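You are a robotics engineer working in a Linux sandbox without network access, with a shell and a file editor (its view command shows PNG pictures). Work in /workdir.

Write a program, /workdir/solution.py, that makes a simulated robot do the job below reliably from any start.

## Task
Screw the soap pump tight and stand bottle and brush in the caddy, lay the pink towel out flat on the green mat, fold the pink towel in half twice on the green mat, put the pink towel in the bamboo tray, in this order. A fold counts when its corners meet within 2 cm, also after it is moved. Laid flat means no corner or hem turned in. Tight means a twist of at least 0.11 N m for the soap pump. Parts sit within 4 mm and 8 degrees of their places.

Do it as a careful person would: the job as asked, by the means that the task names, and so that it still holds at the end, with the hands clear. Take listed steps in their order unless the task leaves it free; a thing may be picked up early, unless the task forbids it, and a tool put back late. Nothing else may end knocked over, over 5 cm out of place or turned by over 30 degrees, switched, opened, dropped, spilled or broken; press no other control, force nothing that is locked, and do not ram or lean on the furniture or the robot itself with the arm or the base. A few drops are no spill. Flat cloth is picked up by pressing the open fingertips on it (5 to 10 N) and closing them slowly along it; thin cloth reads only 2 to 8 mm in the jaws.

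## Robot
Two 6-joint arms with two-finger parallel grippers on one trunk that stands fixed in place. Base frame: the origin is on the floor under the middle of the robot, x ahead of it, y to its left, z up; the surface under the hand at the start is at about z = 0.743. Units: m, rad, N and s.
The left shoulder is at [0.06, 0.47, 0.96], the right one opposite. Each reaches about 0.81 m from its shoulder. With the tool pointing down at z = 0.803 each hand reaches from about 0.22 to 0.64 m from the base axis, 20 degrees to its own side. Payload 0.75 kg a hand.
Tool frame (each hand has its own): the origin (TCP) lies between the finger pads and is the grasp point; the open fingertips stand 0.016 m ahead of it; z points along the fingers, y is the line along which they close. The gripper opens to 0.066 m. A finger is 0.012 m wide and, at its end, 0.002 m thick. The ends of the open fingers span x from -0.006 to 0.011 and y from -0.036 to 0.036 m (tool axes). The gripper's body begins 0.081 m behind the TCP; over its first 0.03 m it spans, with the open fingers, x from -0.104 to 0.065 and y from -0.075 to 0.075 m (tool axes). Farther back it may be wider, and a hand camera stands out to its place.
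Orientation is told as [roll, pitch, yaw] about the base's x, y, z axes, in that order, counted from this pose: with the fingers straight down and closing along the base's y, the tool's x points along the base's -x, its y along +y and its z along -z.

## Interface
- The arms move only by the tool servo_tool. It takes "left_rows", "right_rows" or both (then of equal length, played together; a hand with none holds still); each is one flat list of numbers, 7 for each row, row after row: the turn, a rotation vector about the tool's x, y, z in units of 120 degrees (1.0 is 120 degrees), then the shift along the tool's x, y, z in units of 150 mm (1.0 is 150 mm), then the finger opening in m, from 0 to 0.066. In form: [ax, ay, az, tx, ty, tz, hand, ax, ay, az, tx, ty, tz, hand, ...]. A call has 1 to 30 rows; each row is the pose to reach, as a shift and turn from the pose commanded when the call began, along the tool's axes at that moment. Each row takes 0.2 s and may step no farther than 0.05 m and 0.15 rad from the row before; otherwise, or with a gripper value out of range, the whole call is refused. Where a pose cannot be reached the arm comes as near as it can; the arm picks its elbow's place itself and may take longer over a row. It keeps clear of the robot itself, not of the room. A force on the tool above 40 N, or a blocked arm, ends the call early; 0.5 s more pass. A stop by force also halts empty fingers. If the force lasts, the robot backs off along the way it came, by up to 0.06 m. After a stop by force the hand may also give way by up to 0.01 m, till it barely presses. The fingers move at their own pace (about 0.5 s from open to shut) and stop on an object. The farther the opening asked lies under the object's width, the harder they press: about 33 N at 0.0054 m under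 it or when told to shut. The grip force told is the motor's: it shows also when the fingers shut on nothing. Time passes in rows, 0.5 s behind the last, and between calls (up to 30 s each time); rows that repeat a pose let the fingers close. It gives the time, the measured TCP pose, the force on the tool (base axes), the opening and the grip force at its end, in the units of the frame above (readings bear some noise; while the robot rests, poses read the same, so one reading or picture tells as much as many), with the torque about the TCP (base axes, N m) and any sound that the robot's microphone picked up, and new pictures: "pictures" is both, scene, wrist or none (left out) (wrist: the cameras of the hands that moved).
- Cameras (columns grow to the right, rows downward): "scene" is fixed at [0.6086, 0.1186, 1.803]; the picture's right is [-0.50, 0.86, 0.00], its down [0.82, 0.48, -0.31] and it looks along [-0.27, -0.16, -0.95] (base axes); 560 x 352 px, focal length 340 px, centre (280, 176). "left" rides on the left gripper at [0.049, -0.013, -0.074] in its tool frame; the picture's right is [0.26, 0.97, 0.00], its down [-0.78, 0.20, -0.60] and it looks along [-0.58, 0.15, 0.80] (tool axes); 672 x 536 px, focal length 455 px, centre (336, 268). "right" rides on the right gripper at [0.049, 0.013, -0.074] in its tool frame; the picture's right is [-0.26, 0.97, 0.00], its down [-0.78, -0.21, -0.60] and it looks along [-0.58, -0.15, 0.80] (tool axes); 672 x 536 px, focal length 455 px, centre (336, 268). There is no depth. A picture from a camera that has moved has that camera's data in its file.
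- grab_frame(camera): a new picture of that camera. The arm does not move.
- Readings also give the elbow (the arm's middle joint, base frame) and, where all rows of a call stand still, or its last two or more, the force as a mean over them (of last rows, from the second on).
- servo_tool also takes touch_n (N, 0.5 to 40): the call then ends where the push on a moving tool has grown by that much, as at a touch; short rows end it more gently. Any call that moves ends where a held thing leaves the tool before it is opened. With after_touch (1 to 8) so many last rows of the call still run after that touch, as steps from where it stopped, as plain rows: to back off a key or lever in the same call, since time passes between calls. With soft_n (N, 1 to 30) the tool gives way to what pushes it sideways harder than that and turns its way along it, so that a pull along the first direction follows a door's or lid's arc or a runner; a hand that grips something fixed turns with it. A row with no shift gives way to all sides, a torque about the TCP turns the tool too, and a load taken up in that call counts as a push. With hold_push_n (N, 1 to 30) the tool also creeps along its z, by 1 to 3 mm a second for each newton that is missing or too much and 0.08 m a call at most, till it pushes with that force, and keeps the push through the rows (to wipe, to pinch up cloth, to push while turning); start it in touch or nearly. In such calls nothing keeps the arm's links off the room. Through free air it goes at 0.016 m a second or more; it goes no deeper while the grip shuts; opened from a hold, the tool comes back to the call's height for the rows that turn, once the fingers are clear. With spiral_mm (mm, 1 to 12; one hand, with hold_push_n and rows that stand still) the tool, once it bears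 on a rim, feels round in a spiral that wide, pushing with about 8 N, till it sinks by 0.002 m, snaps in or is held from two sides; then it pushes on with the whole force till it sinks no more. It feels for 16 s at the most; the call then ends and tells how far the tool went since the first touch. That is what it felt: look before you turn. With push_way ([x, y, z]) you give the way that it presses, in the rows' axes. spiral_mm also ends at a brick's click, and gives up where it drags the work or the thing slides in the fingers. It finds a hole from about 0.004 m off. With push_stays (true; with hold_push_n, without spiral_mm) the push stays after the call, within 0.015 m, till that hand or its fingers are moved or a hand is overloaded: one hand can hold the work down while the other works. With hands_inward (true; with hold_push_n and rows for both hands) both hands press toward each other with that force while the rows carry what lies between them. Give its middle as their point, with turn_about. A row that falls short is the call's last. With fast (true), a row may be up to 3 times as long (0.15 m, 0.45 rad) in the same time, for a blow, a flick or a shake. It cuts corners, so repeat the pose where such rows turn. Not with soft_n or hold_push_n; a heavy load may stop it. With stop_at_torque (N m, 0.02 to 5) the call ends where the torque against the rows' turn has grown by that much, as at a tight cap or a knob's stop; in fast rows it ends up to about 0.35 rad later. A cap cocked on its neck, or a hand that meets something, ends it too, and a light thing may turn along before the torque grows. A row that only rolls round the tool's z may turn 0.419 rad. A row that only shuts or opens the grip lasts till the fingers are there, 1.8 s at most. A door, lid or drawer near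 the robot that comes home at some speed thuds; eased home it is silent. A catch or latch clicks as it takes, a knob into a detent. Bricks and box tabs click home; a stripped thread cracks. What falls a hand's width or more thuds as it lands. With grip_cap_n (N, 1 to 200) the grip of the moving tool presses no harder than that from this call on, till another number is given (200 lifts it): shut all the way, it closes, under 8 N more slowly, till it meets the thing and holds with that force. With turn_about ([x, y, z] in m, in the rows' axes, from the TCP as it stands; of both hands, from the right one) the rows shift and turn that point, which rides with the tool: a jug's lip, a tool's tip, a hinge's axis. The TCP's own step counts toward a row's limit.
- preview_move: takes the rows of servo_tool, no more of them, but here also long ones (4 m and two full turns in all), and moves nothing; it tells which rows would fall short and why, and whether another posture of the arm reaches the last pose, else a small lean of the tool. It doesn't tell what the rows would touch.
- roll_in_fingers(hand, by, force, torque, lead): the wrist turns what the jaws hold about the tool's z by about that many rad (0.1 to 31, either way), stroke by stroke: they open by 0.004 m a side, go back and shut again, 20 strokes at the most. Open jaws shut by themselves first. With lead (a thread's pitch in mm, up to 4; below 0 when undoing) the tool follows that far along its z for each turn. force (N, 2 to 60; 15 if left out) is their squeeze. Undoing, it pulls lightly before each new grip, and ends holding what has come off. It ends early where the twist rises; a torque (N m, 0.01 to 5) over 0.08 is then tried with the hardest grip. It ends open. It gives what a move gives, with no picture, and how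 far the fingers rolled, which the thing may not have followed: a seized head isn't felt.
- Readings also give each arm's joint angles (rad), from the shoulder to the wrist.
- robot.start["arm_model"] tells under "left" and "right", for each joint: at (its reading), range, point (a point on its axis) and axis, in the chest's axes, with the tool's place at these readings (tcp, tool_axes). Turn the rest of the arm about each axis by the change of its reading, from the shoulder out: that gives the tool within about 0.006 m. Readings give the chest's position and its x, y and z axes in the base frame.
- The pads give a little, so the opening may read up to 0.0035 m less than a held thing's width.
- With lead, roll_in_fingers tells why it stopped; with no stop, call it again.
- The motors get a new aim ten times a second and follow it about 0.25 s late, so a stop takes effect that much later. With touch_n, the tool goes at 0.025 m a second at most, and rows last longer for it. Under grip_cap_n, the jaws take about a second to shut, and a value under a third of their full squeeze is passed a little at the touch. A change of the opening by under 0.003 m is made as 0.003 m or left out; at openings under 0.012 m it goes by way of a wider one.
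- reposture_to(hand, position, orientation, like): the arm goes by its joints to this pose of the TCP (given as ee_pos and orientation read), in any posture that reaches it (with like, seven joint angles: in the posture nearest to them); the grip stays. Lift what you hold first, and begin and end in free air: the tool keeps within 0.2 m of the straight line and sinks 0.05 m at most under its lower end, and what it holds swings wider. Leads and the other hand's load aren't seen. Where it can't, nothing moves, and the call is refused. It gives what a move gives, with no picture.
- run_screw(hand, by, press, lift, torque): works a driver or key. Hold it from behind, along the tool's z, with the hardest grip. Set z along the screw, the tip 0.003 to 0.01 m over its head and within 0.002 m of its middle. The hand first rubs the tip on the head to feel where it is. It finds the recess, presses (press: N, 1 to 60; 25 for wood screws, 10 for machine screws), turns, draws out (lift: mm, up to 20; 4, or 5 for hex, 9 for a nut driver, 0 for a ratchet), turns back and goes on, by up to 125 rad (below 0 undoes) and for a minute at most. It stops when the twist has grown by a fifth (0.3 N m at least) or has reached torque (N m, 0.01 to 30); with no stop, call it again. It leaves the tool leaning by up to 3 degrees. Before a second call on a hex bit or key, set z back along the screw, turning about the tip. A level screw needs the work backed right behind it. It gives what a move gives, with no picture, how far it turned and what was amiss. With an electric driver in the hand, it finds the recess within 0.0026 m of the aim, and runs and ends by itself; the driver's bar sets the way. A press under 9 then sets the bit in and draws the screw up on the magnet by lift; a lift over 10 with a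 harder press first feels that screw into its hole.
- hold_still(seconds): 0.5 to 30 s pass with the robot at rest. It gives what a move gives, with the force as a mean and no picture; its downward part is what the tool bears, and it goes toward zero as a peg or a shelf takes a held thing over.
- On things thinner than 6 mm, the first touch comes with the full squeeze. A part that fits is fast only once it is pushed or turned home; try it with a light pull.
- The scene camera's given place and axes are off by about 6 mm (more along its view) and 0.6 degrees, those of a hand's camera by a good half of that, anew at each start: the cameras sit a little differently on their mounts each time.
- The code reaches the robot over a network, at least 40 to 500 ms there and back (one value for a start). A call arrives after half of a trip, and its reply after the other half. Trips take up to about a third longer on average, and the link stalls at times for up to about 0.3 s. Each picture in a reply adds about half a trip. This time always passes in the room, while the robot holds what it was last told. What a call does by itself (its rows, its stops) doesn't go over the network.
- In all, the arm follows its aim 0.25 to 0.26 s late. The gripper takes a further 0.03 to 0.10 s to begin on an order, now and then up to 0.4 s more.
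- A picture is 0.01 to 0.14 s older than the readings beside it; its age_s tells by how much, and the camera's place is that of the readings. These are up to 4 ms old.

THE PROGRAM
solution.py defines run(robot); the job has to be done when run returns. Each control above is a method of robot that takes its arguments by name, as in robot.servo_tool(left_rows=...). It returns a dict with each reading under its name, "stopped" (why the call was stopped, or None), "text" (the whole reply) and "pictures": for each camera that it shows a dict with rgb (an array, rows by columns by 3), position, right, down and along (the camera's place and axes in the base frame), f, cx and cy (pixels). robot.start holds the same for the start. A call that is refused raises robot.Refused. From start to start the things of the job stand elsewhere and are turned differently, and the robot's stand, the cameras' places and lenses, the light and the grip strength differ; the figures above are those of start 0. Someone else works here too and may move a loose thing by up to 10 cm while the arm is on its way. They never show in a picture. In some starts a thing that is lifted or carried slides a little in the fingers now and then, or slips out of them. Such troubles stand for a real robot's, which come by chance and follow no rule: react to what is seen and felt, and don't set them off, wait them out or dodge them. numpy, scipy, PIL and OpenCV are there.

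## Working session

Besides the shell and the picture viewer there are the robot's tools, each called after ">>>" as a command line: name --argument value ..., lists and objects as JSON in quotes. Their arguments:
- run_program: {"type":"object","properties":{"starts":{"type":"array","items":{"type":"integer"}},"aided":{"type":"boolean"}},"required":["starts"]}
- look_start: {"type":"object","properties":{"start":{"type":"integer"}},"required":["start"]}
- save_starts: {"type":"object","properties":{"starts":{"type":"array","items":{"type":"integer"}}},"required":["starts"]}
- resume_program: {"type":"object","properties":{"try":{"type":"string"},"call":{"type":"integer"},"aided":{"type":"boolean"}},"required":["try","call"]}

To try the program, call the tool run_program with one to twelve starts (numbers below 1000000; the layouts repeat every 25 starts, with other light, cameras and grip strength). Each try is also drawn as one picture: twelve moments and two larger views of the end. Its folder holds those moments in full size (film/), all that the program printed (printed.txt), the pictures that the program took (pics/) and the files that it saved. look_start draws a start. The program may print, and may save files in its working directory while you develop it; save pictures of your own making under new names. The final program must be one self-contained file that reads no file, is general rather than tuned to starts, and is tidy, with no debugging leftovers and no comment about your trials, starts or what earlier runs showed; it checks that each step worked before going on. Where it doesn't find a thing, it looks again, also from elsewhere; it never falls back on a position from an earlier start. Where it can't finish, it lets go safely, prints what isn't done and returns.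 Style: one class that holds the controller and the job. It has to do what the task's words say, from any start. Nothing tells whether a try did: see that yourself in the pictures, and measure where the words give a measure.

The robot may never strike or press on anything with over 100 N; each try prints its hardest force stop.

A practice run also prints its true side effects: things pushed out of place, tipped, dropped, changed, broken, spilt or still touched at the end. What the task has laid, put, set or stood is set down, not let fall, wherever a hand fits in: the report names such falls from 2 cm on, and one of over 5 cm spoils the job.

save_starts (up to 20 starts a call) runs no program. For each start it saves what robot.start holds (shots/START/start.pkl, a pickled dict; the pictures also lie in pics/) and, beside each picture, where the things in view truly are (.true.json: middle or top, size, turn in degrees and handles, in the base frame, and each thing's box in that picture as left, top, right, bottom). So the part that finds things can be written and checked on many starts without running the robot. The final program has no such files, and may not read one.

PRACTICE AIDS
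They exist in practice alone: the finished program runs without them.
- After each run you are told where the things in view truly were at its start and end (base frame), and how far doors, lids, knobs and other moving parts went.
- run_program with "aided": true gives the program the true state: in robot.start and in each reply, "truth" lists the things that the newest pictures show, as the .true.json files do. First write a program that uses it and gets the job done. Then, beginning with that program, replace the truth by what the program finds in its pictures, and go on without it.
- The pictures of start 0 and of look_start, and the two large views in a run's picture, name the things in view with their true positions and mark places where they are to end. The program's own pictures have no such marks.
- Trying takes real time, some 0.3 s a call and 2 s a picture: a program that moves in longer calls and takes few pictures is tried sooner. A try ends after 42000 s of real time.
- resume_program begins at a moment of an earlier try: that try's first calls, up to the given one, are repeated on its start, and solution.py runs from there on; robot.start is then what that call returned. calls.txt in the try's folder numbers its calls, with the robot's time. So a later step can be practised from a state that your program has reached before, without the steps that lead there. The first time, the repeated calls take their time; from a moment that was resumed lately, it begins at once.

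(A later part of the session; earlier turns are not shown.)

View /workdir/dev/m1.png

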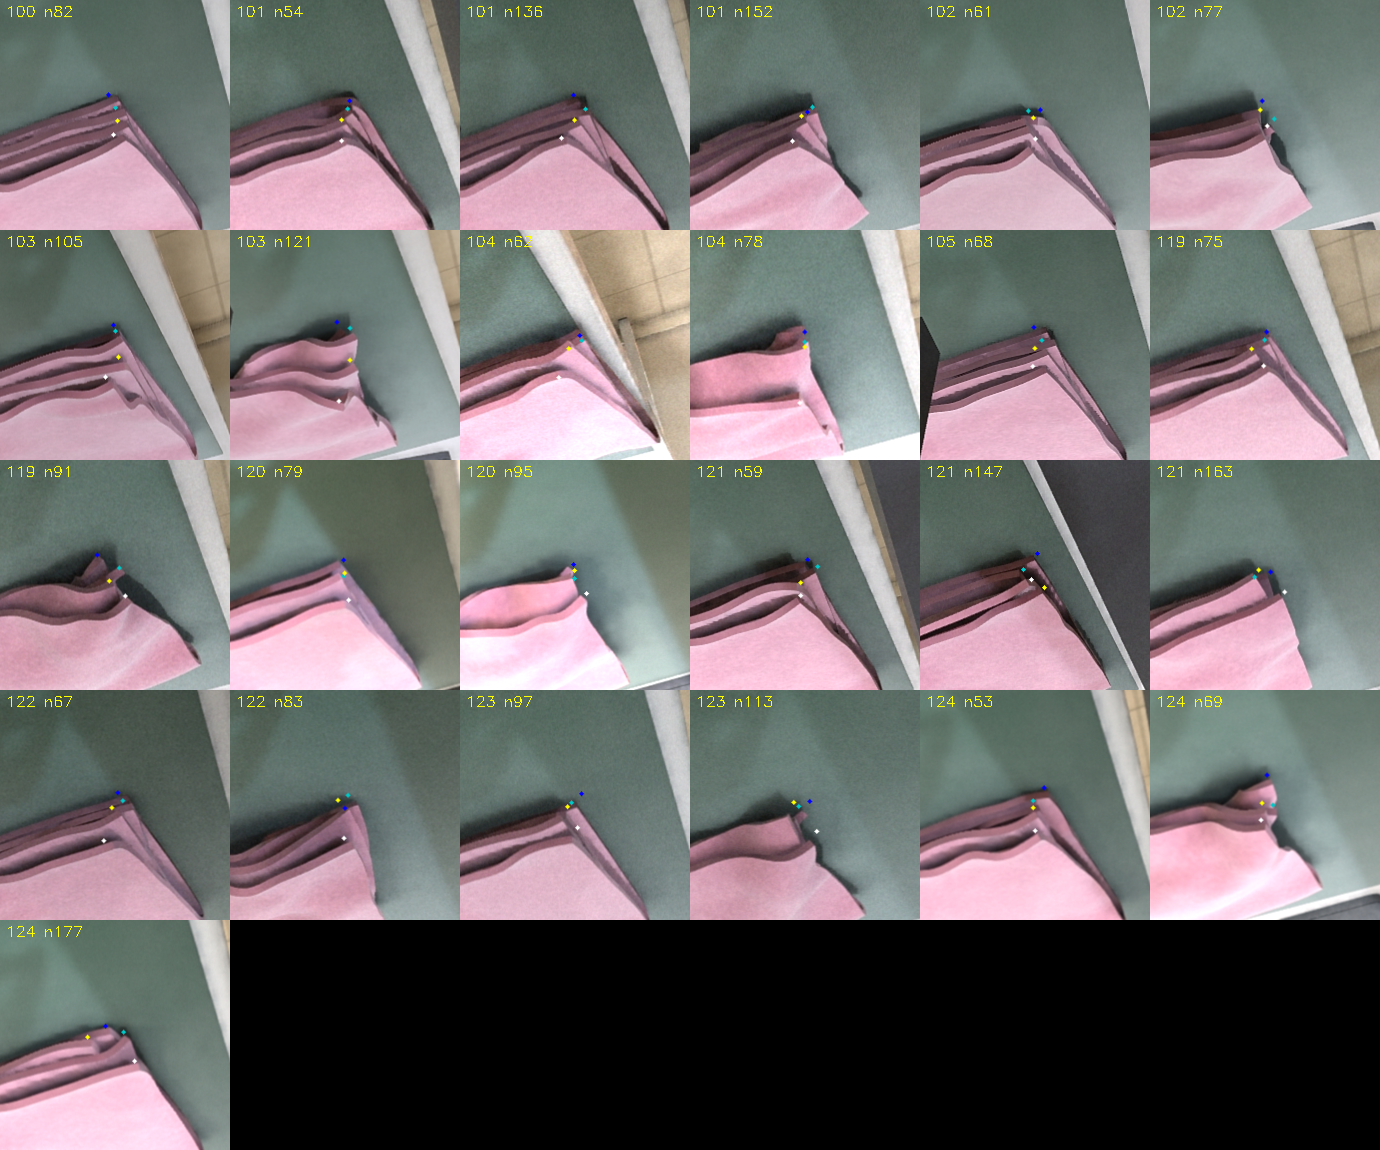

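```bash
cd /workdir/dev; cat build.sh ed.py; cat src/j_motion.py
```

```text
#!/bin/bash
# build.sh [experiment]  -> solution.py
cd /workdir/dev
for f in /workdir/runs/*/cal_*.pkl; do [ -f "$f" ] && cp -n "$f" cal/$(basename $f | sed 's/^cal_//'); done
cat src/[a-y]_*.py > lib.py
if [ -n "$1" ]; then cat lib.py devbase.py exp/$1.py > ../solution.py; else cat lib.py src/z_run.py > ../solution.py; fi
python3 -m py_compile ../solution.py && echo built $1 $(date)
def sub(f,*pairs):
    s=open(f).read()
    for a,b in pairs:
        assert a in s,(f,a)
        s=s.replace(a,b)
    open(f,'w').write(s)
def between(f,a,b,new):
    s=open(f).read(); i=s.index(a); k=s.index(b,i+1) if b else len(s)
    open(f,'w').write(s[:i]+new+s[k:])
class Job:
    """The controller of both arms, and the steps of the job."""

    def __init__(self, robot):
        self.robot = robot
        self.reading = robot.start
        self.arm = {hand: self.describe_arm(hand) for hand in HANDS}
        self.white = {}
        self.scene_error = np.zeros(6)
        self.mat = None
        self.things = {}
        self.held = None
        self.cargo = None
        self.laid_by = -1

    def describe_arm(self, hand):
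        start, side = self.robot.start, SIDE[hand]
        links = arm_links(start["arm_model"][hand], np.array(start["chest position"]))
        joints = np.delete(start[hand + "_joint angles"], 2)
        right, along = unit(np.array([0.2558 * side, 0.9667, 0])), unit(np.array([-0.577, 0.1526 * side, 0.8024]))
        picture = start["pictures"][hand]
        camera = SimpleNamespace(position=np.array([0.0485, -0.013 * side, -0.074]),
                                 axes=np.c_[right, np.cross(along, right), along], f=picture["f"],
                                 centre=np.array([picture["cx"], picture["cy"]]) - 0.5)
        return SimpleNamespace(links=links, camera=camera, offset=np.zeros(6), goal=joints, command=joints,
                               way=np.zeros(6), bias=np.zeros((2, 6)), sure=False, opening=start[hand + "_grip_width"])

    # ------------------------------------------------------------ where the arms are

    def read_joints(self, hand):
        """Joint angles as the motors tell them, refined by the more finely resolved pose reading."""
        rough = np.delete(self.reading[hand + "_joint angles"], 2)
        axes = Rotation.from_euler("xyz", self.reading[hand + "_orientation"]).as_matrix() @ DOWNWARD
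        fine = inverse(self.arm[hand].links, np.array(self.reading[hand + "_ee_pos"]), axes, rough, -0.1)
        return fine if fine is not None and np.abs(fine - rough).max() < 0.006 else rough

    def joints(self, hand):
        return self.read_joints(hand) + self.arm[hand].offset

    def pose(self, hand):
        return forward(self.arm[hand].links, self.joints(hand))

    def goal(self, hand):
        return forward(self.arm[hand].links, self.arm[hand].goal)

    def width(self, hand):
        return self.reading[hand + "_grip_width"]

    def solve(self, hand, position, axes, near=None, margin=0.11):
        arm = self.arm[hand]
        return inverse(arm.links, position, axes, arm.goal if near is None else near, margin)

    def outward(self, hand, point):
        return heading(point - self.arm[hand].links.shoulder)

    def within_reach(self, hand, position, axes):
        links = self.arm[hand].links
        slack = links.upper + links.fore - norm(position - links.hand * axes[:, 2] - links.shoulder)
        return slack > 0.015 and self.solve(hand, position, axes) is not None

    # ------------------------------------------------------------ moving

    def line(self, hand, position, axes=None, step=0.035, start=None):
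        """Joint angles along a straight line to a pose."""
        joints = self.arm[hand].goal if start is None else start
        origin, first = forward(self.arm[hand].links, joints)
        swing = np.zeros(3) if axes is None else turn_of(axes @ first.T)
        count = 1 + int(max(norm(position - origin) / step, norm(swing) / (3.5 * step)))
        path = []
        for share in np.arange(1, count + 1) / count:
            joints = self.solve(hand, origin + share * (position - origin), turn(share * swing) @ first, joints, 0.06)
            if joints is None:
                raise Failure(f"the {hand} hand cannot reach {np.round(position, 3)}")
            path.append(joints)
        return path

    def arc(self, hand, joints, step=0.04, start=None):
        """Joint angles along a straight line in joint space."""
        first = self.arm[hand].goal if start is None else start
        poses = [forward(self.arm[hand].links, first + share * (joints - first)) for share in np.linspace(0, 1, 9)]
        pace = max(max(norm(b[0] - a[0]) / step, norm(turn_of(b[1] @ a[1].T)) / (3.4 * step))
                   for a, b in zip(poses, poses[1:]))
        count = 1 + int(max(8 * pace, np.abs(joints - first).max() / 0.25))
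        return list(first + np.arange(1, count + 1)[:, None] / count * (joints - first))

    def commands(self, hand, path):
        """The joint commands that make the sagging, sticking joints follow a path."""
        arm = self.arm[hand]
        previous, way, result = self.joints(hand), arm.way, []
        for joints in path:
            way = np.clip(way + (joints - previous) / 0.004, -1, 1)
            sag, band = sag_and_friction(arm.links, joints)
            bias = arm.bias[0] * (1 - way) / 2 + arm.bias[1] * (1 + way) / 2
            result.append(np.clip(joints - arm.offset - sag + way * band - bias,
                                  arm.links.limits[:, 0] + 0.01, arm.links.limits[:, 1] - 0.01))
            previous = joints
        arm.way = way
        return result

    def follow(self, paths, openings=None, free=True, **options):
        """Plays joint paths of one or both hands together. Returns why the robot stopped, if it did."""
        count = max(len(path) for path in paths.values())
        tracks = {}
        for hand, path in paths.items():
            arm = self.arm[hand]
            path = list(path) + [path[-1]] * (count - len(path))
            wanted = np.broadcast_to((openings or {}).get(hand, arm.opening), count)
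            tracks[hand] = np.c_[[arm.command] + self.commands(hand, path), np.r_[wanted[0], wanted]]
            arm.goal, arm.opening = path[-1], float(wanted[-1])
        stopped = self.play(tracks, **options)
        for hand in paths:
            arm = self.arm[hand]
            if stopped or "hold_push_n" in options or "soft_n" in options:
                arm.goal = self.joints(hand)
            elif free:
                error = np.clip(self.joints(hand) - arm.goal, -0.03, 0.03) * (np.abs(arm.way) == 1)
                arm.bias = np.clip(arm.bias + error * np.where([arm.way < 0, arm.way > 0], 1.0, 0.4), -0.05, 0.05)
        return stopped

    def play(self, tracks, turn_limit=0.145, **options):
        """Sends tracks of joint commands and openings, split into steps and calls that the robot accepts."""
        pieces = 1
        for hand, track in tracks.items():
            poses = [forward(self.arm[hand].links, row[:6]) for row in track]
            pieces = np.maximum(pieces, [1 + int(max(norm(b[0] - a[0]) / 0.048, norm(turn_of(b[1] @ a[1].T)) / turn_limit))
                                         for a, b in zip(poses, poses[1:])])
        times = np.concatenate([k + np.arange(1, n + 1) / n for k, n in enumerate(pieces)])
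        for first in range(0, len(times), 30):
            sent, rows = {}, {}
            for hand, track in tracks.items():
                arm = self.arm[hand]
                sent[hand] = np.array([np.interp(times[first:first + 30], np.arange(len(track)), column)
                                       for column in track.T]).T
                origin, frame = forward(arm.links, arm.command)
                rows[hand + "_rows"] = []
                for row in sent[hand]:
                    position, axes = forward(arm.links, row[:6])
                    rows[hand + "_rows"] += np.r_[turn_of(frame.T @ axes) / np.radians(120),
                                                  (position - origin) @ frame / 0.15, np.clip(row[6], 0, OPEN)].tolist()
            self.reading = self.robot.servo_tool(**rows, **options)
            stopped = self.reading["stopped"] or ("out of reach" if "out of reach" in self.reading["text"] else None)
            for hand in tracks:
                self.track_command(hand, sent[hand][:, :6], stopped, options)
            if stopped:
                return stopped
        return None

    def track_command(self, hand, sent, stopped, options):
        """Works out what the arm is now commanded to, also where a call ended early or gave way."""
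        arm = self.arm[hand]
        yielded = "hold_push_n" in options or "soft_n" in options
        if not stopped and not yielded:
            arm.command = sent[-1]
            return
        joints = self.read_joints(hand)
        neutral = joints - sag_and_friction(arm.links, joints)[0]
        command = sent[-1]
        if stopped:
            track = np.vstack([arm.command, sent])
            dense = np.vstack([np.linspace(a, b, 20) for a, b in zip(track, track[1:])])
            command = dense[np.argmin(norm((dense - neutral) * [1, 1, 1, 0.3, 0.3, 0.3]))]
        if yielded:
            position, axes = forward(arm.links, neutral)
            position = position + axes[:, 2] * (0.009 + options.get("hold_push_n", 0) / 1400)
            estimate = inverse(arm.links, position, forward(arm.links, command)[1], command, -0.1)
            command = neutral if estimate is None else estimate
        arm.command, arm.way, arm.bias, arm.sure = command, np.zeros(6), arm.bias - arm.bias.mean(0), False

    def resync(self, hand):
        """In free air, makes the arm's command exactly what the controller takes it to be."""
        arm = self.arm[hand]
        position, axes = forward(arm.links, arm.command)
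        try:
            self.reading = self.robot.reposture_to(
                hand=hand, position=position.tolist(), like=np.insert(arm.command, 2, 0).tolist(),
                orientation=Rotation.from_matrix(axes @ DOWNWARD).as_euler("xyz").tolist())
        except self.robot.Refused:
            return
        arm.bias, arm.sure = arm.bias - arm.bias.mean(0), True

    def move(self, hand, position, axes=None, opening=None, step=0.035, **options):
        return self.follow({hand: self.line(hand, position, axes, step)},
                           None if opening is None else {hand: opening}, **options)

    def swing(self, hand, position, axes, opening=None):
        """Goes to a pose through free air by the shortest way of the joints."""
        joints = self.solve(hand, position, axes)
        if joints is None:
            raise Failure(f"the {hand} hand cannot reach {np.round(position, 3)}")
        for _ in range(2):
            stopped = self.follow({hand: self.arc(hand, joints)}, None if opening is None else {hand: opening})
            if self.arm[hand].sure:
                break
            self.resync(hand)
        return stopped

    def travel(self, hand, position, axes, opening=None):
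        """Goes to a pose over the top of whatever stands on the table."""
        here, frame = self.goal(hand)
        if norm((position - here)[:2]) < 0.03 and norm(turn_of(axes @ frame.T)) < 0.3 and self.arm[hand].sure:
            return self.move(hand, position, axes, opening)
        if here[2] < SAFE_Z - 0.01:
            self.move(hand, self.pulled_in(hand, at_height(here, SAFE_Z), frame), step=0.045)
        self.swing(hand, self.pulled_in(hand, at_height(position, max(position[2], SAFE_Z)), axes), axes, opening)
        if position[2] < SAFE_Z:
            self.move(hand, position)

    def pulled_in(self, hand, position, axes):
        """A position, brought nearer to the shoulder if it is out of reach."""
        for pull in np.arange(0, 0.15, 0.005):
            nearer = position - pull * level(self.outward(hand, position))
            if self.within_reach(hand, nearer, axes):
                return nearer
        return position

    def settle(self, hand, sideways=0.001, upright=0.003, tries=6):
        """Nudges the command until the tool really stands at its goal."""
        for _ in range(tries):
            error = self.pose(hand)[0] - self.goal(hand)[0]
            if norm(error[:2]) < sideways and abs(error[2]) < upright:
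                return
            self.follow({hand: [self.arm[hand].goal]})

    def set_fingers(self, hand, opening, rows=3, **options):
        """Moves the fingers and leaves the arm's command as it is."""
        arm = self.arm[hand]
        arm.opening = opening
        self.play({hand: np.tile(np.r_[arm.command, opening], (rows + 1, 1))}, **options)
        if "hold_push_n" in options:
            arm.goal = self.joints(hand)
        return self.width(hand)

    def roll(self, hand, angle, pace=0.38, **options):
        """Turns only the last joint, clockwise as the hand sees it. Returns the angle turned, and any stop."""
        arm = self.arm[hand]
        sense, before = arm.links.sense[5], self.read_joints(hand)[5]
        track = np.tile(np.r_[arm.command, arm.opening], (2 + int(abs(angle) / pace), 1))
        track[:, 5] += np.linspace(0, angle * sense, len(track))
        stopped = self.play({hand: track}, 0.41, **options)
        arm.goal = np.r_[arm.goal[:5], self.joints(hand)[5]]
        return (self.read_joints(hand)[5] - before) * sense, stopped

    def roll_room(self, hand):
        """How far the last joint can still be turned back (negative) and on."""
        arm = self.arm[hand]
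        return np.sort((arm.links.limits[5] + [0.12, -0.12] - arm.command[5]) * arm.links.sense[5])

    def park(self, *hands):
        for _ in range(2):
            if not self.follow({hand: self.arc(hand, PARK_POSTURE) for hand in hands}):
                return
            for hand in hands:
                self.resync(hand)

    # ------------------------------------------------------------ cameras

    def hand_view(self, hand, joints):
        camera = self.arm[hand].camera
        position, axes = forward(self.arm[hand].links, joints)
        return SimpleNamespace(position=position + axes @ camera.position, axes=axes @ camera.axes,
                               f=camera.f, centre=camera.centre, name=hand)

    def look(self, name):
        """A new picture with its camera's corrected place."""
        reply = self.robot.grab_frame(camera=name)
        self.reading = {**self.reading, **reply}
        picture = reply["pictures"][name]
        if name == "scene":
            view = SimpleNamespace(position=np.array(picture["position"]), f=picture["f"], name=name,
                                   axes=np.c_[picture["right"], picture["down"], picture["along"]],
                                   centre=np.array([picture["cx"], picture["cy"]]) - 0.5)
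            view = shifted(view, self.scene_error)
        else:
            view = self.hand_view(name, self.joints(name))
            view.opening, view.mount = self.width(name), self.arm[name].camera
        view.rgb, view.white = picture["rgb"], self.white.get(name)
        return view

    def calibrate(self):
        """Finds the mat, the cameras' true places and the joints' zero errors from the mat's edges."""
        for hand in HANDS:
            self.resync(hand)
        self.follow({hand: self.line(hand, at_height(self.goal(hand)[0], 1.05)) for hand in HANDS},
                    dict.fromkeys(HANDS, OPEN))
        shots = {hand: [] for hand in HANDS}
        for posture in SURVEY_POSTURES:
            self.follow({hand: self.arc(hand, posture) + [posture] for hand in HANDS})
            for hand in HANDS:
                rgb = self.look(hand).rgb
                shots[hand].append((self.read_joints(hand), rgb, *mat_border(rgb, 5)))
        self.park(*HANDS)
        scene = self.look("scene")
        border, table = mat_border(scene.rgb, 3)
        if len(border) < 30:
            raise Failure("the green mat is not in view")
        self.white["scene"] = np.median(table, 0)
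        for hand in HANDS:
            table = np.vstack([shot[3] for shot in shots[hand]])
            self.white[hand] = np.median(table, 0)
            mean = np.mean([shot[1][..., 1] for shot in shots[hand]], 0, dtype=np.float32)
            self.arm[hand].camera = fit_mount(self.arm[hand].camera, cv2.GaussianBlur(mean, (0, 0), 1))
        self.fit_arms(shots, scene, border)

    def fit_arms(self, shots, scene, border):
        flat = on_plane(scene, border, MAT_Z)[:, :2]
        middle, size, angle = cv2.minAreaRect(flat.astype(np.float32))
        first = np.r_[middle, wrap(np.radians(angle) + (size[0] > size[1]) * np.pi / 2, np.pi)]
        cameras = {hand: self.arm[hand].camera for hand in HANDS}
        spread = np.r_[[0.05] * 3, [0.008] * 3, [0.01] * 3,
                       ([0.02, 0.008, 0.008, 0.03, 0.03, 0.04] + [0.0003] * 3 + [0.002] * 3) * 2]

        def misfit(x):
            mat = first + x[:3]
            parts = [x / spread * 3, border_misfit(shifted(scene, x[3:9]), border, mat)]
            for hand, own in zip(HANDS, x[9:].reshape(2, 12)):
                self.arm[hand].camera = shifted(cameras[hand], own[6:])
                parts += [border_misfit(self.hand_view(hand, joints + own[:6]), pixels[::2], mat)
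                          for joints, _, pixels, _ in shots[hand]]
            return np.concatenate(parts)

        def robust(x, scale):
            values = misfit(x)
            seen = values[len(x):]
            return np.r_[values[:len(x)], np.sign(seen) * scale * np.sqrt(np.log1p((seen / scale) ** 2))]

        x = np.zeros(len(spread))
        for scale in (20, 5, 1.5):
            x = least_squares(robust, x, args=(scale,), x_scale=spread, max_nfev=12).x
        if np.median(np.abs(misfit(x))) > 1.5:
            raise Failure("the cameras do not agree on where the mat is")
        self.mat, self.scene_error = first + x[:3], x[3:9]
        for hand, own in zip(HANDS, x[9:].reshape(2, 12)):
            self.arm[hand].offset = own[:6]
            self.arm[hand].goal = self.arm[hand].goal + own[:6]
```

```bash
cd /workdir/dev; sed -n 1,235p src/m_things.py
```

```text
    # ------------------------------------------------------------ finding the small things

    def drawn(self, view, *shapes):
        """The part of a picture that these things cover, with a margin."""
        parts = [placed(self.things[shape.name], part) for shape in shapes if shape.name in self.things
                 for part in shape.parts + shape.bulk]
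        return cv2.dilate(silhouette(view, parts).view(np.uint8), np.ones((7, 7), np.uint8)) > 0

    def notice(self, view, shape, track=False):
        """Notes where a thing rests, if a picture shows it. Tracking, its last pose is tried first."""
        last, pose, quality = self.things.get(shape.name), None, 0
        hidden = self.drawn(view, *[CADDY] * (shape is PUMP))
        if track:
            pose, quality = fit_outline(view, shape, last, CLOSE_BY, hidden)
            pose = at_height(pose[0], last[0][2]), pose[1]
        if quality < 0.75:
            pose = find(view, shape, self.mat, hidden)
            if pose is not None and shape in (PUMP, DISPENSER) and pose[1][2, 2] > 0.9 and view.name != "scene":
                pose = pose[0], facing_nozzle(view, pose[0] + (shape is DISPENSER) * SCREWED)
        if pose is not None:
            self.things[shape.name] = pose
        self.seen(shape, pose, quality)
        return pose is not None

    def middle(self, shape):
        return placed(self.things[shape.name], shape.middle)

    def upright(self, shape):
        return self.things[shape.name][1][2, 2] > 0.9

    def locate(self, shape):
        """Looks for a thing where it was last, then with the scene camera, then all over the table."""
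        def close_look(spot):
            distance = norm((spot - self.arm["left"].links.shoulder)[:2])
            return self.notice(self.watch("left", spot, 0.3, np.clip(2 * distance - 0.45, 0, 0.4)), shape, shape is FILLED)

        if shape.name in self.things and close_look(self.middle(shape)):
            return
        self.park("left")
        if self.notice(self.look("scene"), shape) and close_look(self.middle(shape)):
            return
        for x, y in ((0.3, 0.4), (0.47, 0.4), (0.64, 0.4), (0.64, 0.22), (0.47, 0.22), (0.3, 0.22), (0.3, 0.03), (0.47, 0.03)):
            if close_look(np.array([x, y, TABLE_Z + 0.03])) and close_look(self.middle(shape)):
                return
        raise Failure(f"the {shape.name} was not found")

    # ------------------------------------------------------------ taking, carrying and setting down

    def columns(self, but):
        """Upright cylinders (x, y, top, radius) that hold the small things, except one."""
        return np.array([[*placed(pose, np.array(middle)) + radius * UP, radius] for name, pose in self.things.items()
                         if SHAPES[name] is not but for middle, radius in SHAPES[name].columns]).reshape(-1, 4)

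    def has_room(self, position, axes, opening, shape, margin, hand="left"):
        """Whether a hand can come to a pose from above without touching anything but a thing."""
        if not all(self.within_reach(hand, position + rise * UP, axes) for rise in (0, 0.035)):
            return False
        points, columns = placed((position, axes), gripper_points(opening)), self.columns(shape)
        beside = norm(points[:, None, :2] - columns[:, :2]) - columns[:, 3]
        platform = np.maximum(points[:, 0] - PLATFORM_X, points[:, 2] - PLATFORM_Z)
        own_base = norm((points - self.arm[hand].links.shoulder)[:, :2]) - BASE_RADIUS
        return (np.all(np.maximum(beside, 2 * (points[:, 2:] - columns[:, 2])) > margin)
                and min(platform.min(), own_base.min()) > margin
                and points[:, 2].min() > ground_height(self.mat, position) + 0.001)

    def upright_grips(self, shape, feet, grip, opening):
        """Tool poses with one common lean that hold a round thing standing at each of several places."""
        for margin in (0.014, 0.007, 0.0):
            for lean in np.radians(sorted(range(-32, 53, 4), key=lambda lean: abs(lean - 1))):
                poses = []
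                for foot in feet:
                    frames = (tool_axes(self.outward("left", foot) + spin, lean)
                              for spin in np.radians(sorted(range(-135, 136, 15), key=abs)))
                    options = ((foot + grip[0] * UP - axes @ [PAD_X, 0, grip[1]], axes) for axes in frames)
                    poses.append(next((pose for pose in options if self.has_room(*pose, opening, shape, margin)), None))
                if all(poses):
                    return poses
        raise Failure(f"there is no room to hold the {shape.name}")

    def collar_grip(self, shape, pose, height):
        """A tool pose over the pump's collar, with the nozzle between the fingers."""
        out = self.outward("left", pose[0])
        for lean in np.radians(np.arange(0, 30, 4)):
            for flip in (0, np.pi):
                axes = tool_axes(out + flip + wrap(heading(pose[1][:, 0]) - out, np.pi), lean, out)
                if self.upright(shape) and self.has_room(pose[0] + height * UP, axes, 0.055, shape, 0.002):
                    return pose[0] + height * UP, axes
        raise Failure(f"there is no room to hold the {shape.name}")

    def take(self, shape, plan, opening, force, hover):
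        """Grips a thing with the left hand as a plan for its pose says, following it if it is moved meanwhile."""
        for _ in range(5):
            first = self.things[shape.name]
            spot, frame = plan(first)
            self.travel("left", self.pulled_in("left", spot - hover * frame[:, 2] + 0.012 * frame[:, 0], frame), frame, opening)
            for _ in range(2):
                if not self.notice(self.look("left"), shape, track=True):
                    self.locate(shape)
                    break
                if not alike(first, self.things[shape.name], 0.007, 0.25):
                    break
                swing = about_z(heading((self.things[shape.name][1] @ first[1].T)[:, 0]))
                position, axes = self.middle(shape) + swing @ (spot - placed(first, shape.middle)), swing @ frame
                self.move("left", position - 0.8 * hover * axes[:, 2], axes)
            else:
                return self.close_on(shape, position, axes, force)
        raise Failure(f"the {shape.name} could not be approached")

    def close_on(self, shape, position, axes, force):
        """The last stretch of a grip, corrected by a look between the fingers."""
        expected = self.things[shape.name]
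        stopped = self.move("left", position, axes, step=0.012)
        pose, quality = fit_outline(self.look("left"), shape, expected, CLOSE_BY, reach=0.005)
        self.seen(shape, pose, quality)
        if stopped or quality < 0.4:
            raise Failure(f"the {shape.name} is not between the fingers")
        shift = placed(pose, shape.middle) - placed(expected, shape.middle)
        self.move("left", position + np.clip(shift, [-0.01, -0.01, 0], 0.01))
        self.settle("left", 0.0012, 0.002, 4)
        origin, frame = in_frame(self.pose("left"), pose)
        width = self.set_fingers("left", 0.0, 7, grip_cap_n=force)
        self.say("grip", shape.name, mm(width), mm(origin))
        if abs(width - shape.width) > 0.005:
            raise Failure(f"the {shape.name} could not be gripped")
        self.held = origin - np.array([0, origin[1] - frame[1, 2] * (origin @ frame[:, 2]), 0]), frame
        self.cargo, self.things[shape.name] = shape, pose

    def foot(self):
        return placed(self.pose("left"), self.held[0])

    def check_hold(self):
        shape = self.cargo
        self.things[shape.name] = compose(self.pose("left"), self.held)
        if self.width("left") < shape.width - 0.008:
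            self.cargo = None
            raise Failure(f"the {shape.name} slipped from the fingers")

    def turned_like(self, axes):
        """The left tool's axes, turned about the vertical to face the way these do."""
        first = self.goal("left")[1]
        return about_z(heading((axes @ first.T)[:, 0])) @ first

    def carry(self, position, axes):
        """Carries the held thing to above a tool pose, by the way on which it can stay lowest."""
        shape, (start, first) = self.cargo, self.goal("left")
        columns, swing = self.columns(shape), heading((axes @ first.T)[:, 0])
        spin = self.spin("left") + swing - wrap(self.outward("left", position) - self.outward("left", start))
        swing += wrap(spin) - spin
        body = placed(compose((start, first), self.held), np.vstack(shape.parts + shape.bulk))
        under, radius = start[2] - body[:, 2].min(), norm((body - self.foot())[:, :2]).max()
        shares = np.linspace(0, 1, 2 + int(max(norm(position - start) / 0.022, abs(swing) / 0.12)))
        frames = [about_z(share * swing) @ first for share in shares]
        aside = np.cross(unit(at_height(position - start, 0)), UP)
        options = []
        for bow in np.linspace(-0.16, 0.16, 9):
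            points = start + shares[:, None] * (position - start) + bow * np.sin(np.pi * shares)[:, None] * aside
            feet = points + [frame @ self.held[0] for frame in frames]
            near = norm(feet[:, None, :2] - columns[:, :2]) < columns[:, 3] + radius + 0.02
            floor = np.where(near, columns[:, 2], MAT_Z).max(1, initial=MAT_Z) + 0.015 + under
            floor[-1] = max(floor[-1], position[2])
            points[:, 2] = (floor - 0.02 * np.maximum(np.abs(np.subtract.outer(*[np.arange(len(floor))] * 2)) - 1, 0)).max(1)
            fine = all(self.has_room(point, frame, shape.width, shape, 0.004) for point, frame in zip(points[1:-1], frames[1:-1]))
            options.append((points[:, 2].mean() + 0.05 * abs(bow) + (not fine), points))
        cost, points = min(options, key=lambda option: option[0])
        if cost > 1.5:
            points = options[4][1]
            points[:, 2] = np.maximum(points[:, 2], columns[:, 2].max() + 0.015 + under)
        path = []
        for point, frame in zip(points, frames):
            path += self.line("left", self.pulled_in("left", point, frame), frame, 0.033, path[-1] if path else None)
        stopped = self.follow({"left": path})
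        self.check_hold()
        if stopped:
            raise Failure(f"the way of the {shape.name} was blocked")

    def put_down(self, foot, axes=None):
        """Carries the held thing's foot to a spot of the mat and sets it down there."""
        here, first = self.goal("left")
        if axes is None:
            swing = self.outward("left", foot) - self.outward("left", here) - self.spin("left")
            frames = [about_z(swing + extra) @ first for extra in np.radians(sorted(range(-135, 136, 15), key=abs))]
            axes = next((frame for frame in frames
                         if self.has_room(foot - frame @ self.held[0], frame, OPEN, self.cargo, 0.005)), frames[0])
        self.carry(foot - axes @ self.held[0], axes)
        self.set_down(foot - axes @ self.held[0])

    def set_down(self, position):
        """Lowers what the left hand holds until it rests, and lets go."""
        shape = self.cargo
        self.move("left", position + 0.008 * UP, step=0.01)
        self.settle("left", 0.003, 0.002, 2)
        self.check_hold()
        self.move("left", position - 0.001 * UP, step=0.003, free=False)
        self.things[shape.name] = compose((position, self.goal("left")[1]), self.held)
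        self.let_go()

    def let_go(self):
        """Opens the left hand and draws it back from what stands between its fingers."""
        self.cargo = None
        self.set_fingers("left", min(OPEN, max(self.arm["left"].opening, self.width("left") + 0.022)), 4)
        here, axes = self.goal("left")
        if here[2] < SAFE_Z:
            self.move("left", self.pulled_in("left", here - 0.07 * axes[:, 2], axes), step=0.02)

    def recover(self):
        """After a step has failed: sets down what is held, and gets both hands clear."""
        if self.cargo:
            lying = not self.upright(self.cargo)
            spot = LYING_SPOT + 0.02 * UP if lying else BOTTLE_SPOT if self.cargo in (BOTTLE, DISPENSER) else STANDING_SPOT
            self.resync("left")
            try:
                self.put_down(spot)
            except Failure:
                pass
        self.let_go()
        if self.goal("right")[0][2] < SAFE_Z:
            self.release_bottle()

    def persist(self, step, *arguments, attempts=4):
        """Does a step, and begins it anew where it fails."""
        for attempt in range(attempts):
            try:
                return step(*arguments)
            except Failure as failure:
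                self.say("RETRY", failure)
                self.recover()
                if attempt == attempts - 1:
                    raise

    # ------------------------------------------------------------ fitting one thing into another

    def sight(self, base, mouth):
        """Measures the held thing and another in one picture. Returns the offset from its foot to a spot of the other."""
        shape, view = self.cargo, self.look("left")
```

```bash
cd /workdir/dev; sed -n 236,460p src/m_things.py; cat exp/tw8.py | tail -30
```

```text
        self.check_hold()
        pose, quality = fit_outline(view, shape, self.things[shape.name], IN_HAND, reach=0.005)
        self.seen(shape, pose, quality, self.things[shape.name])
        if quality > 0.6:
            self.things[shape.name], self.held = pose, in_frame(self.pose("left"), pose)
        hidden = self.drawn(view, *(other for other in SHAPES.values() if other not in (base, CADDY)))
        pose, quality = fit_outline(view, base, self.things[base.name], CLOSE_BY * [1, 1, 0.5, 1, 1, 0.3], hidden)
        self.seen(base, pose, quality, self.things[base.name])
        if quality > 0.3:
            self.things[base.name] = pose
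        elif base is FILLED:
            quality = fit_outline(view, DISPENSER, self.in_hole(DISPENSER, base), CLOSE_BY / 2, self.drawn(view, shape), 0.004)[1] / 2
        return placed(self.things[base.name], mouth) - self.foot(), quality

    def press_down(self, distance):
        """Lowers the left hand in short steps straight over its spot, until it has gone so far or bears on something."""
        spot = self.goal("left")[0]
        aim = spot.copy()
        for height in np.arange(0.004, distance + 0.008, 0.004):
            aim[2] = spot[2] - height
            stopped = self.move("left", aim, step=0.0021, free=False)
            drift = self.pose("left")[0] - at_height(spot, aim[2])
            if stopped or drift[2] > 0.006:
                return
            aim -= np.clip(0.5 * drift, -0.0008, 0.0008)

    def seat(self, base, mouth, axes, depth, play, aside=0.0):
        """Brings the held thing's foot over an opening of another thing and lowers it in by a depth."""
        def aim(offset):
            frame = self.goal("left")[1]
            frame = turn(turn_between((frame @ self.held[1])[:, 2], UP)) @ frame
            return placed(self.things[base.name], mouth) + offset - frame @ self.held[0], frame

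        axes = self.turned_like(axes)
        self.carry(placed(self.things[base.name], mouth) + 0.025 * UP + aside * axes[:, 0] - axes @ self.held[0], axes)
        self.set_fingers("left", 0.0, 4)
        if self.sight(base, mouth)[1] < 0.3:
            raise Failure(f"the {base.name} is not where it was")
        for nudge in ([0, 0, 0], [0, 0, 0], [1, 0, 0], [-1, 0, 0], [0, 1, 0], [0, -1, 0]):
            self.move("left", *aim(0.014 * UP), step=0.02)
            self.sight(base, mouth)
            self.move("left", *aim(0.005 * UP + play * axes @ nudge), step=0.005)
            self.settle("left", 0.0006, 0.003, 6)
            self.say("settled", mm(self.pose("left")[0] - self.goal("left")[0])); self.truth_line(self.cargo, base)
            self.press_down(depth + 0.005)
            sunk = self.sight(base, mouth)[0]
            self.say("sunk", mm(sunk)); self.truth_line(self.cargo, base)
            if sunk[2] > 0.3 * depth:
                return
        raise Failure(f"the {self.cargo.name} does not go into its place")

    # ------------------------------------------------------------ the pump, the bottle and the brush

    def fetch_bottle(self):
        """Stands the bottle on the mat, where both hands reach it."""
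        def grips(pose):
            return self.upright_grips(BOTTLE, [pose[0], BOTTLE_SPOT], (0.06, 0.0), OPEN)

        self.take(BOTTLE, lambda pose: grips(pose)[0], OPEN, 25, 0.085)
        self.put_down(BOTTLE_SPOT)

    def lay_pump(self):
        """Lays the pump on the mat with its head pointing away from the left shoulder."""
        def plan(pose):
            collar, along = placed(pose, 0.011 * UP), heading(pose[1][:, 2])
            out = self.outward("left", collar)
            for margin in (0.008, 0.0):
                for off, lean in sorted(((off, lean) for off in (0, -15, 15, -30, 30, -75, 75) for lean in range(0, 45, 4)),
                                        key=lambda option: 1.5 * abs(option[0]) + option[1]):
                    axes = tool_axes(along + np.radians(off), np.radians(lean), out)
                    for rise in (0.0, 0.003, 0.006):
                        position = collar + rise * UP - axes @ [PAD_X, 0, 0.007]
                        if self.has_room(position, axes, 0.048, PUMP, margin):
                            return position, axes
            raise Failure("there is no room to hold the soap pump")

        self.take(PUMP, plan, 0.048, 15, 0.06)
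        swing = about_z(self.outward("left", LYING_SPOT) - heading(self.things[PUMP.name][1][:, 2]))
        self.put_down(LYING_SPOT + 0.0195 * UP, swing @ self.goal("left")[1])

    def stand_pump(self):
        """Takes the lying pump with the hand leaning back, and swings it upright."""
        pose = self.things[PUMP.name]
        axes = tool_axes(heading(pose[1][:, 2]), np.radians(-38))
        position = placed(pose, 0.0125 * UP) - axes @ [PAD_X, 0, 0.008]
        self.travel("left", position - 0.04 * axes[:, 2], axes, 0.05)
        self.close_on(PUMP, position, axes, 10)
        frame = tool_axes(self.outward("left", STANDING_SPOT), np.radians(50))
        rim = placed(self.held, lathed((15.7, 0)))
        end = at_height(STANDING_SPOT - frame @ self.held[0], MAT_Z - (rim @ frame.T)[:, 2].min())
        path = self.line("left", position + 0.03 * UP)
        self.follow({"left": path + self.line("left", end + 0.025 * UP, frame, start=path[-1])})
        self.set_down(end)

    def hold_bottle(self, shape):
        """The right hand grips the bottle from the side."""
        pose = self.things[shape.name]
        axes = tool_axes(self.outward("right", pose[0]) + 0.35, np.radians(85))
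        grip = 0.066 * UP - axes @ [PAD_X, 0, 0.004]
        self.travel("right", pose[0] + grip - 0.08 * axes[:, 2] + 0.005 * UP, axes, OPEN)
        for back in (0.04, 0.0):
            pose, quality = fit_outline(self.look("right"), shape, pose, CLOSE_BY * [1, 1, 1.5, 3, 3, 1], reach=0.012)
            self.seen(shape, pose, quality, self.things[shape.name])
            if quality < 0.35:
                raise Failure("the soap bottle is not where it was")
            self.move("right", pose[0] + grip - back * axes[:, 2], step=0.012)
        self.settle("right", tries=3)
        if abs(self.set_fingers("right", 0.0, 7, grip_cap_n=25) - BOTTLE.width) > 0.005:
            raise Failure("the soap bottle could not be held")

    def release_bottle(self):
        self.set_fingers("right", OPEN)
        here, axes = self.goal("right")
        self.move("right", here - 0.08 * axes[:, 2], step=0.02)
        self.move("right", at_height(self.goal("right")[0], SAFE_Z))
        self.park("right")

    def put_on_pump(self):
        """Brings the bottle and the pump to the mat, and seats the pump on the bottle's neck."""
        self.locate(BOTTLE)
        if norm((self.things[BOTTLE.name][0] - BOTTLE_SPOT)[:2]) > 0.02:
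            self.fetch_bottle()
        for _ in range(4):
            self.locate(PUMP)
            pose = self.things[PUMP.name]
            if self.upright(PUMP):
                break
            aside = wrap(heading(pose[1][:, 2]) - self.outward("left", LYING_SPOT))
            if abs(aside) < 0.3 and norm((pose[0] - LYING_SPOT)[:2]) < 0.025:
                self.stand_pump()
            else:
                self.lay_pump()
        self.take(PUMP, lambda pose: self.collar_grip(PUMP, pose, COLLAR_GRIP), 0.055, 30, 0.065)
        self.hold_bottle(BOTTLE)
        self.seat(BOTTLE, NECK, tool_axes(self.outward("left", BOTTLE_SPOT) + 0.5), 0.0065, 0.0012)
        del self.things[PUMP.name]
        self.things[DISPENSER.name] = self.things.pop(BOTTLE.name)

    def take_dispenser(self):
        self.take(DISPENSER, lambda pose: self.collar_grip(DISPENSER, pose, SCREWED[2] + COLLAR_GRIP), 0.055, 30, 0.06)

    def regrip_collar(self, spot, back):
        """Opens the left hand, turns it back by an angle, and takes the collar anew with the fingers upright."""
        position = at_height(spot, self.pose("left")[0][2])
        self.set_fingers("left", OPEN)
        self.move("left", position, self.unleaned("left"))
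        self.roll("left", -back)
        if not self.arm["left"].sure:
            self.resync("left")
        self.move("left", position, self.unleaned("left"))
        self.settle("left", 0.0012, 0.002, 3)
        if abs(self.set_fingers("left", 0.0, 6, grip_cap_n=30) - PUMP.width) > 0.005:
            raise Failure("the soap pump could not be gripped")
        self.move("left", position - 0.003 * UP, free=False)

    def tighten(self, spot):
        """Screws the seated pump tight. The hand goes back by half turns, which keep the nozzle between its fingers."""
        if norm(self.goal("left")[1][:2, 2]) > 0.05:
            self.regrip_collar(spot, 0.0)
        stops = 0
        for _ in range(16):
            turned, stopped = self.roll("left", self.roll_room("left")[1], 0.2, stop_at_torque=0.2)
            self.say("stroke %.2f" % turned, mm(self.pose("left")[0]), mm(self.width("left")), (stopped or "")[:90]); self.truth_line(PUMP, BOTTLE)
            if self.width("left") < PUMP.width - 0.005:
                raise Failure("the soap pump slipped from the fingers")
            stops = stops + 1 if stopped and turned < 0.6 else int(bool(stopped))
            if stops == 2:
                return
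            if not stopped or self.roll_room("left")[1] < 1.0:
                self.regrip_collar(spot, np.pi)
        raise Failure("the soap pump does not get tight")

    def screw_on_pump(self):
        if DISPENSER.name in self.things:
            self.locate(DISPENSER)
            self.take_dispenser()
            self.cargo = None
            self.hold_bottle(DISPENSER)
        else:
            self.put_on_pump()
            self.cargo = None
        self.state("on")
        self.tighten(self.foot())
        self.let_go()
        self.release_bottle()

    def in_hole(self, shape, caddy):
        return placed(self.things[caddy.name], HOLES[shape.name] - 0.026 * UP), np.eye(3)

    def stand_in_caddy(self, shape, caddy):
        def grips(pose):
            return self.upright_grips(shape, [pose[0], self.in_hole(shape, caddy)[0] + 0.002 * UP], (0.055, 0.006), 0.05)

        self.locate(caddy)
        self.locate(shape)
        if shape is BRUSH:
            self.take(shape, lambda pose: grips(pose)[0], 0.05, 25, 0.06)
            axes = grips(self.things[shape.name])[1][1]
        else:
            self.take_dispenser()
            out = self.outward("left", self.in_hole(shape, caddy)[0])
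            axes = tool_axes(out + wrap(heading(self.things[caddy.name][1][:, 1]) - out, np.pi))
        self.seat(caddy, HOLES[shape.name], axes, 0.026, 0.003, 0.03)
        self.let_go()
        place = self.in_hole(shape, caddy)
        pose, quality = fit_outline(self.look("left"), shape, place, CLOSE_BY)
        self.seen(shape, pose, quality, place)
        if quality < 0.5 or norm(pose[0] - place[0]) > 0.012:
            raise Failure(f"the {shape.name} does not stand in the caddy")

    def fill_caddy(self):
        scene = self.look("scene")
        for shape in (CADDY, BOTTLE, BRUSH, PUMP):
            self.notice(scene, shape)
        self.persist(self.screw_on_pump)
        self.state("tight")
        self.persist(self.stand_in_caddy, DISPENSER, CADDY)
        del self.things[DISPENSER.name]
        self.things[FILLED.name] = self.things.pop(CADDY.name)
        self.persist(self.stand_in_caddy, BRUSH, FILLED)
        self.rise("left")
            j.state('flat%d'%j.cycle)
            C=true_corners(j); far=np.argsort(C[:,0])[2:]; far=list(far[np.argsort(-C[far,1])])
            j.fold_long(sheet); sheet=j.survey(2); e=report(j,'FOLD1'); j.state('fold1_%d'%j.cycle)
            if e<.06:
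                for h in HANDS: j.watch(h,sheet.corners[-1,SIDE[h]]+[.03,-.03*SIDE[h],0],.24,.1,0.)
                drags(j,far); j.rise(*HANDS); sheet=j.survey(2); report(j,'DRAGGED')
                j.watch('right',sheet.corners[-1,-1]+[.03,.03,0],.24,.1,0.); j.park('right')
                j.fold_across(sheet); sheet=j.survey(4); e=report(j,'FOLD2'); j.state('fold2_%d'%j.cycle)
                for k in range(3):
                    if e>.07: break
                    j.move_stack(sheet,np.array([.35,.04,MAT_Z]),level(-np.pi/2)); sheet=j.survey(4); e=report(j,'MOVED'); j.cycle+=1
                else:
                    j.stow(sheet); j.survey(4); report(j,'TRAY')
                    j.watch('right',j.things['tray'][0],.3,.2,0.); return
            j.cycle+=1
        except Failure as e:
            j.say('RETRY',e); j.tw()
            j.drop_towel()
def run(robot):
    j=Dev(robot); j.quick()
    try:
        if j.variant>=100:
            scene=j.look('scene')
            for s in (BOTTLE,BRUSH,CADDY): j.notice(scene,s)
        else:
            j.fill_caddy(); j.truth_line(BOTTLE,BRUSH,CADDY); j.say('FILLED')
        towel(j)
    except Failure as e: j.say('FAIL',e)
    except TimeUp: j.say('TIMEUP')
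    j.done()
```

```bash
cd /workdir/runs; for s in 100 102 119 120 122; do echo "== $s"; grep -v "press\|@\|drift" 025_start$s/log.txt | grep -B7 "RETRY the towel slip" | cut -c1-200; done
```

```text
== 100
[ 48.5] TOWEL [[372, -162, 969], [331, -94, 1018], [429, -45, 1434], [381, -32, 1284]] 0.1 1.457 tips [[339, -103, 950], [380, -99, 1450]] [66.0, 3.0]
[ 59.8] length 483 width 1.8
[ 59.8] TOWEL [[371, -134, 973], [343, -90, 1028], [429, -45, 1434], [377, -31, 1285]] 0.1 1.457 tips [[392, -171, 1009], [380, -99, 1450]] [1.8, 3.0]
[ 84.3] tip [ 411.4   69.4 1021.8] [-0.8  5.2  2.5]
[ 84.3] TOWEL [[355, 141, 1423], [399, 183, 1279], [418, 73, 1021], [443, 110, 1118]] 0.09 1.488 tips [[382, 102, 1451], [378, 14, 997]] [2.0, 66.0]
[ 91.6] length 430 width 2.6
[ 91.6] TOWEL [[355, 141, 1424], [397, 182, 1279], [413, 82, 1024], [445, 125, 1120]] 0.1 1.488 tips [[382, 102, 1451], [417, 91, 1049]] [2.0, 2.6]
[ 97.5] RETRY the towel slipped from the fingers
--
[515.1] tip [ 373.1  121.2 1203.4] [6.2 1.1 2.5]
[515.1] TOWEL [[366, 103, 1455], [368, 103, 1458], [370, 101, 1461], [470, 111, 1239]] 0.08 1.473 tips [[383, 109, 1456], [345, 66, 1180]] [7.5, 66.0]
[519.1] right 8 at [ 379.5  122.2 1220.4] err [ 0.3 -0.2 -9.5] F [-7.8, -7.2, -4.5] w 66.0 out of reach
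[522.2] length 247 width 4.5
[522.2] TOWEL [[366, 103, 1456], [368, 103, 1458], [370, 101, 1461], [442, 114, 1231]] 0.07 1.474 tips [[383, 108, 1457], [387, 136, 1217]] [7.5, 4.5]
[529.1] left 13 at [ 357.1  145.  1118.6] err [-0.5 -2.5  2.1] F [7.0, -7.6, 7.5] w 7.4 stopped in row 13 (right hand): the held thing left the tool; the commanded pose is now the measured one
[529.1] right 13 at [ 364.7 -147.  1130.7] err [ 3.  -0.1 14.2] F [5.3, 6.2, 7.6] w 0.0 stopped in row 13 (right hand): the held thing left the tool; the commanded pose is now the measured one
[529.1] RETRY the towel slipped from the fingers
== 102
[406.8] TOWEL [[472, -480, 774], [468, -462, 769], [461, -455, 764], [441, -453, 750]] 0.23 0.794 tips [[270, 584, 1060], [272, -584, 1060]] [36.8, 65.8]
[409.3] heap 0 [ 486.  -457.1    0. ]
[420.6] width [0.6]
[438.2] tip [ 343.2  -38.7 1015.2] [-11.1  -9.7   2.5]
[438.2] TOWEL [[357, -127, 1455], [347, -118, 1457], [438, -135, 1055], [378, -162, 1052]] 0.08 1.469 tips [[311, 9, 999], [375, -105, 1454]] [65.8, 0.3]
[443.5] length 440 width 3.5
[443.5] TOWEL [[357, -128, 1456], [347, -118, 1457], [434, -123, 1054], [364, -164, 1053]] 0.08 1.469 tips [[333, -68, 1048], [375, -106, 1455]] [3.5, 0.3]
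[448.9] RETRY the towel slipped from the fingers
== 119
[ 31.2]   see brush [477.9, 399.1, 740.0] tilt 0 err [-1.1, -0.9, -0.0] q 0.00 
[ 31.2]   see caddy [342.0, 372.6, 740.0] tilt 0 err [-1.0, -0.4, 0.0] q 0.00 
[ 33.2] sheet [ 668. -248.  743.] [142.8 236.8] area 0.183 [1.75 1.57 1.65 1.32] [np.False_, np.False_] False
[ 33.2] TOWEL [[643, -334, 743], [724, -270, 743], [697, -122, 743], [691, -294, 807]] 0.18 0.823 tips [[270, 586, 1061], [271, -585, 1062]] [65.9, 65.9]
[ 36.5] heap 0 [ 668.5 -149.7    0. ]
[ 37.5] heap 1 [ 602. -292.    0.]
[ 47.8] width [10.9]
[ 58.8] RETRY the towel slipped from the fingers
--
[432.4] sheet [ 415.1 -334.6  743. ] [224.7 164.4] area 0.261 [1.72 1.71 1.52 1.86] [np.False_, np.False_] False
[432.4] TOWEL [[515, -393, 749], [521, -375, 749], [528, -406, 757], [527, -392, 760]] 0.25 0.784 tips [[268, 584, 1063], [271, -585, 1057]] [36.5, 58.2]
[432.4] TRAY 31.8 [[0, 0, 0], [-6, -18, 0], [6, -17, 11], [7, -31, 8]]
[438.0] sheet [ 414.9 -335.3  743. ] [225.3 165.4] area 0.263 [1.71 1.72 1.53 1.89] [np.False_, np.False_] False
[438.0] TOWEL [[515, -393, 749], [521, -375, 749], [528, -406, 757], [527, -392, 760]] 0.25 0.784 tips [[269, 584, 1062], [269, -586, 1060]] [36.5, 65.9]
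[440.7] heap 0 [ 514.1 -385.6    0. ]
[455.8] width [8.0]
[467.0] RETRY the towel slipped from the fingers
[467.0] TOWEL [[375, -105, 1461], [417, -116, 1299], [383, -128, 1455], [377, -118, 1461]] 0.1 1.479 tips [[402, 180, 998], [371, -104, 1460]] [65.6, 6.4]
[489.5] sheet [393.  -13.9 743. ] [152.4 173.4] area 0.168 [1.75 1.85 2.03 2.26] [np.False_, np.False_] False
[489.5] TOWEL [[431, -62, 777], [412, -86, 753], [425, -112, 782], [427, -97, 788]] 0.17 0.815 tips [[269, 585, 1064], [269, -580, 1055]] [65.6, 65.9]
[493.8] heap 0 [385.6 -89.9   0. ]
[504.4] width [12.5]
[515.0] RETRY the towel slipped from the fingers
[515.0] TOWEL [[386, -87, 1494], [448, -99, 1290], [397, -88, 1456], [390, -89, 1463]] 0.1 1.519 tips [[396, 181, 991], [379, -100, 1446]] [65.6, 11.2]
[538.2] sheet [425.   25.4 743. ] [159.6 160.2] area 0.163 [1.76 2.58 1.82 2.23] [np.False_, np.False_] False
[538.2] TOWEL [[472, 11, 762], [498, -5, 746], [456, -44, 759], [480, -26, 751]] 0.16 0.824 tips [[266, 582, 1060], [270, -586, 1065]] [65.6, 65.6]
[542.6] heap 0 [360.6  -7.5   0. ]
[552.2] width [9.9]
[562.8] RETRY the towel slipped from the fingers
== 120
[475.5] TOWEL [[473, -457, 756], [467, -462, 755], [458, -437, 750], [455, -443, 749]] 0.23 0.789 tips [[270, 584, 1062], [267, -584, 1058]] [37.4, 58.0]
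[475.5] TRAY 26.6 [[0, 0, 0], [-3, -6, -1], [15, -20, 6], [9, -25, 5]]
[481.0] sheet [ 365.5 -383.9  743. ] [224.4 165.6] area 0.244 [1.8  1.8  1.63 1.91] [np.False_, np.False_] False
[481.0] TOWEL [[473, -457, 756], [467, -462, 755], [458, -437, 750], [455, -443, 749]] 0.23 0.789 tips [[270, 585, 1062], [270, -585, 1061]] [37.4, 66.1]
[483.9] heap 0 [ 297.  -315.3    0. ]
[488.6] right 2 at [ 303.  -316.1  778.5] err [ 1.8  3.1 16.2] F [3.3, 0.7, 0.3] w 53.8 stopped in row 2 (right hand): the force on the tool passed its limit at 51 N (the readings are from after the s
[497.0] width [7.9]
[509.4] RETRY the towel slipped from the fingers
== 122
[417.5] sheet [ 364.7 -343.6  743. ] [211.1 174.1] area 0.250 [1.76 1.77 1.41 1.73] [np.False_, np.False_] False
[417.5] TOWEL [[464, -422, 767], [462, -420, 760], [454, -418, 752], [450, -409, 749]] 0.23 0.787 tips [[269, 583, 1064], [266, -582, 1062]] [36.6, 57.6]
[417.5] TRAY 19.1 [[0, 0, 0], [4, -9, 3], [12, -11, 11], [14, -13, 18]]
[423.4] sheet [ 365.  -346.4  743. ] [212.1 174.1] area 0.252 [1.76 1.77 1.42 1.72] [np.False_, np.False_] False
[423.4] TOWEL [[464, -422, 767], [462, -420, 760], [454, -418, 752], [450, -409, 749]] 0.23 0.787 tips [[268, 584, 1061], [273, -585, 1065]] [36.6, 65.5]
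[426.5] heap 0 [ 456.4 -398.     0. ]
[438.8] width [8.3]
[450.4] RETRY the towel slipped from the fingers
[450.4] TOWEL [[378, -140, 1454], [387, -127, 1454], [387, -118, 1456], [384, -108, 1457]] 0.09 1.482 tips [[399, 182, 989], [382, -107, 1456]] [65.5, 6.7]
[473.8] sheet [362. -22. 743.] [159.1 147.7] area 0.146 [1.75 1.89 2.11 2.1 ] [np.False_, np.False_] False
[473.8] TOWEL [[362, -100, 812], [370, -93, 811], [369, -80, 802], [370, -58, 791]] 0.14 0.828 tips [[267, 583, 1061], [267, -588, 1060]] [65.5, 66.0]
[478.3] heap 0 [368.2 -79.7   0. ]
[490.0] width [9.5]
[500.8] RETRY the towel slipped from the fingers
```

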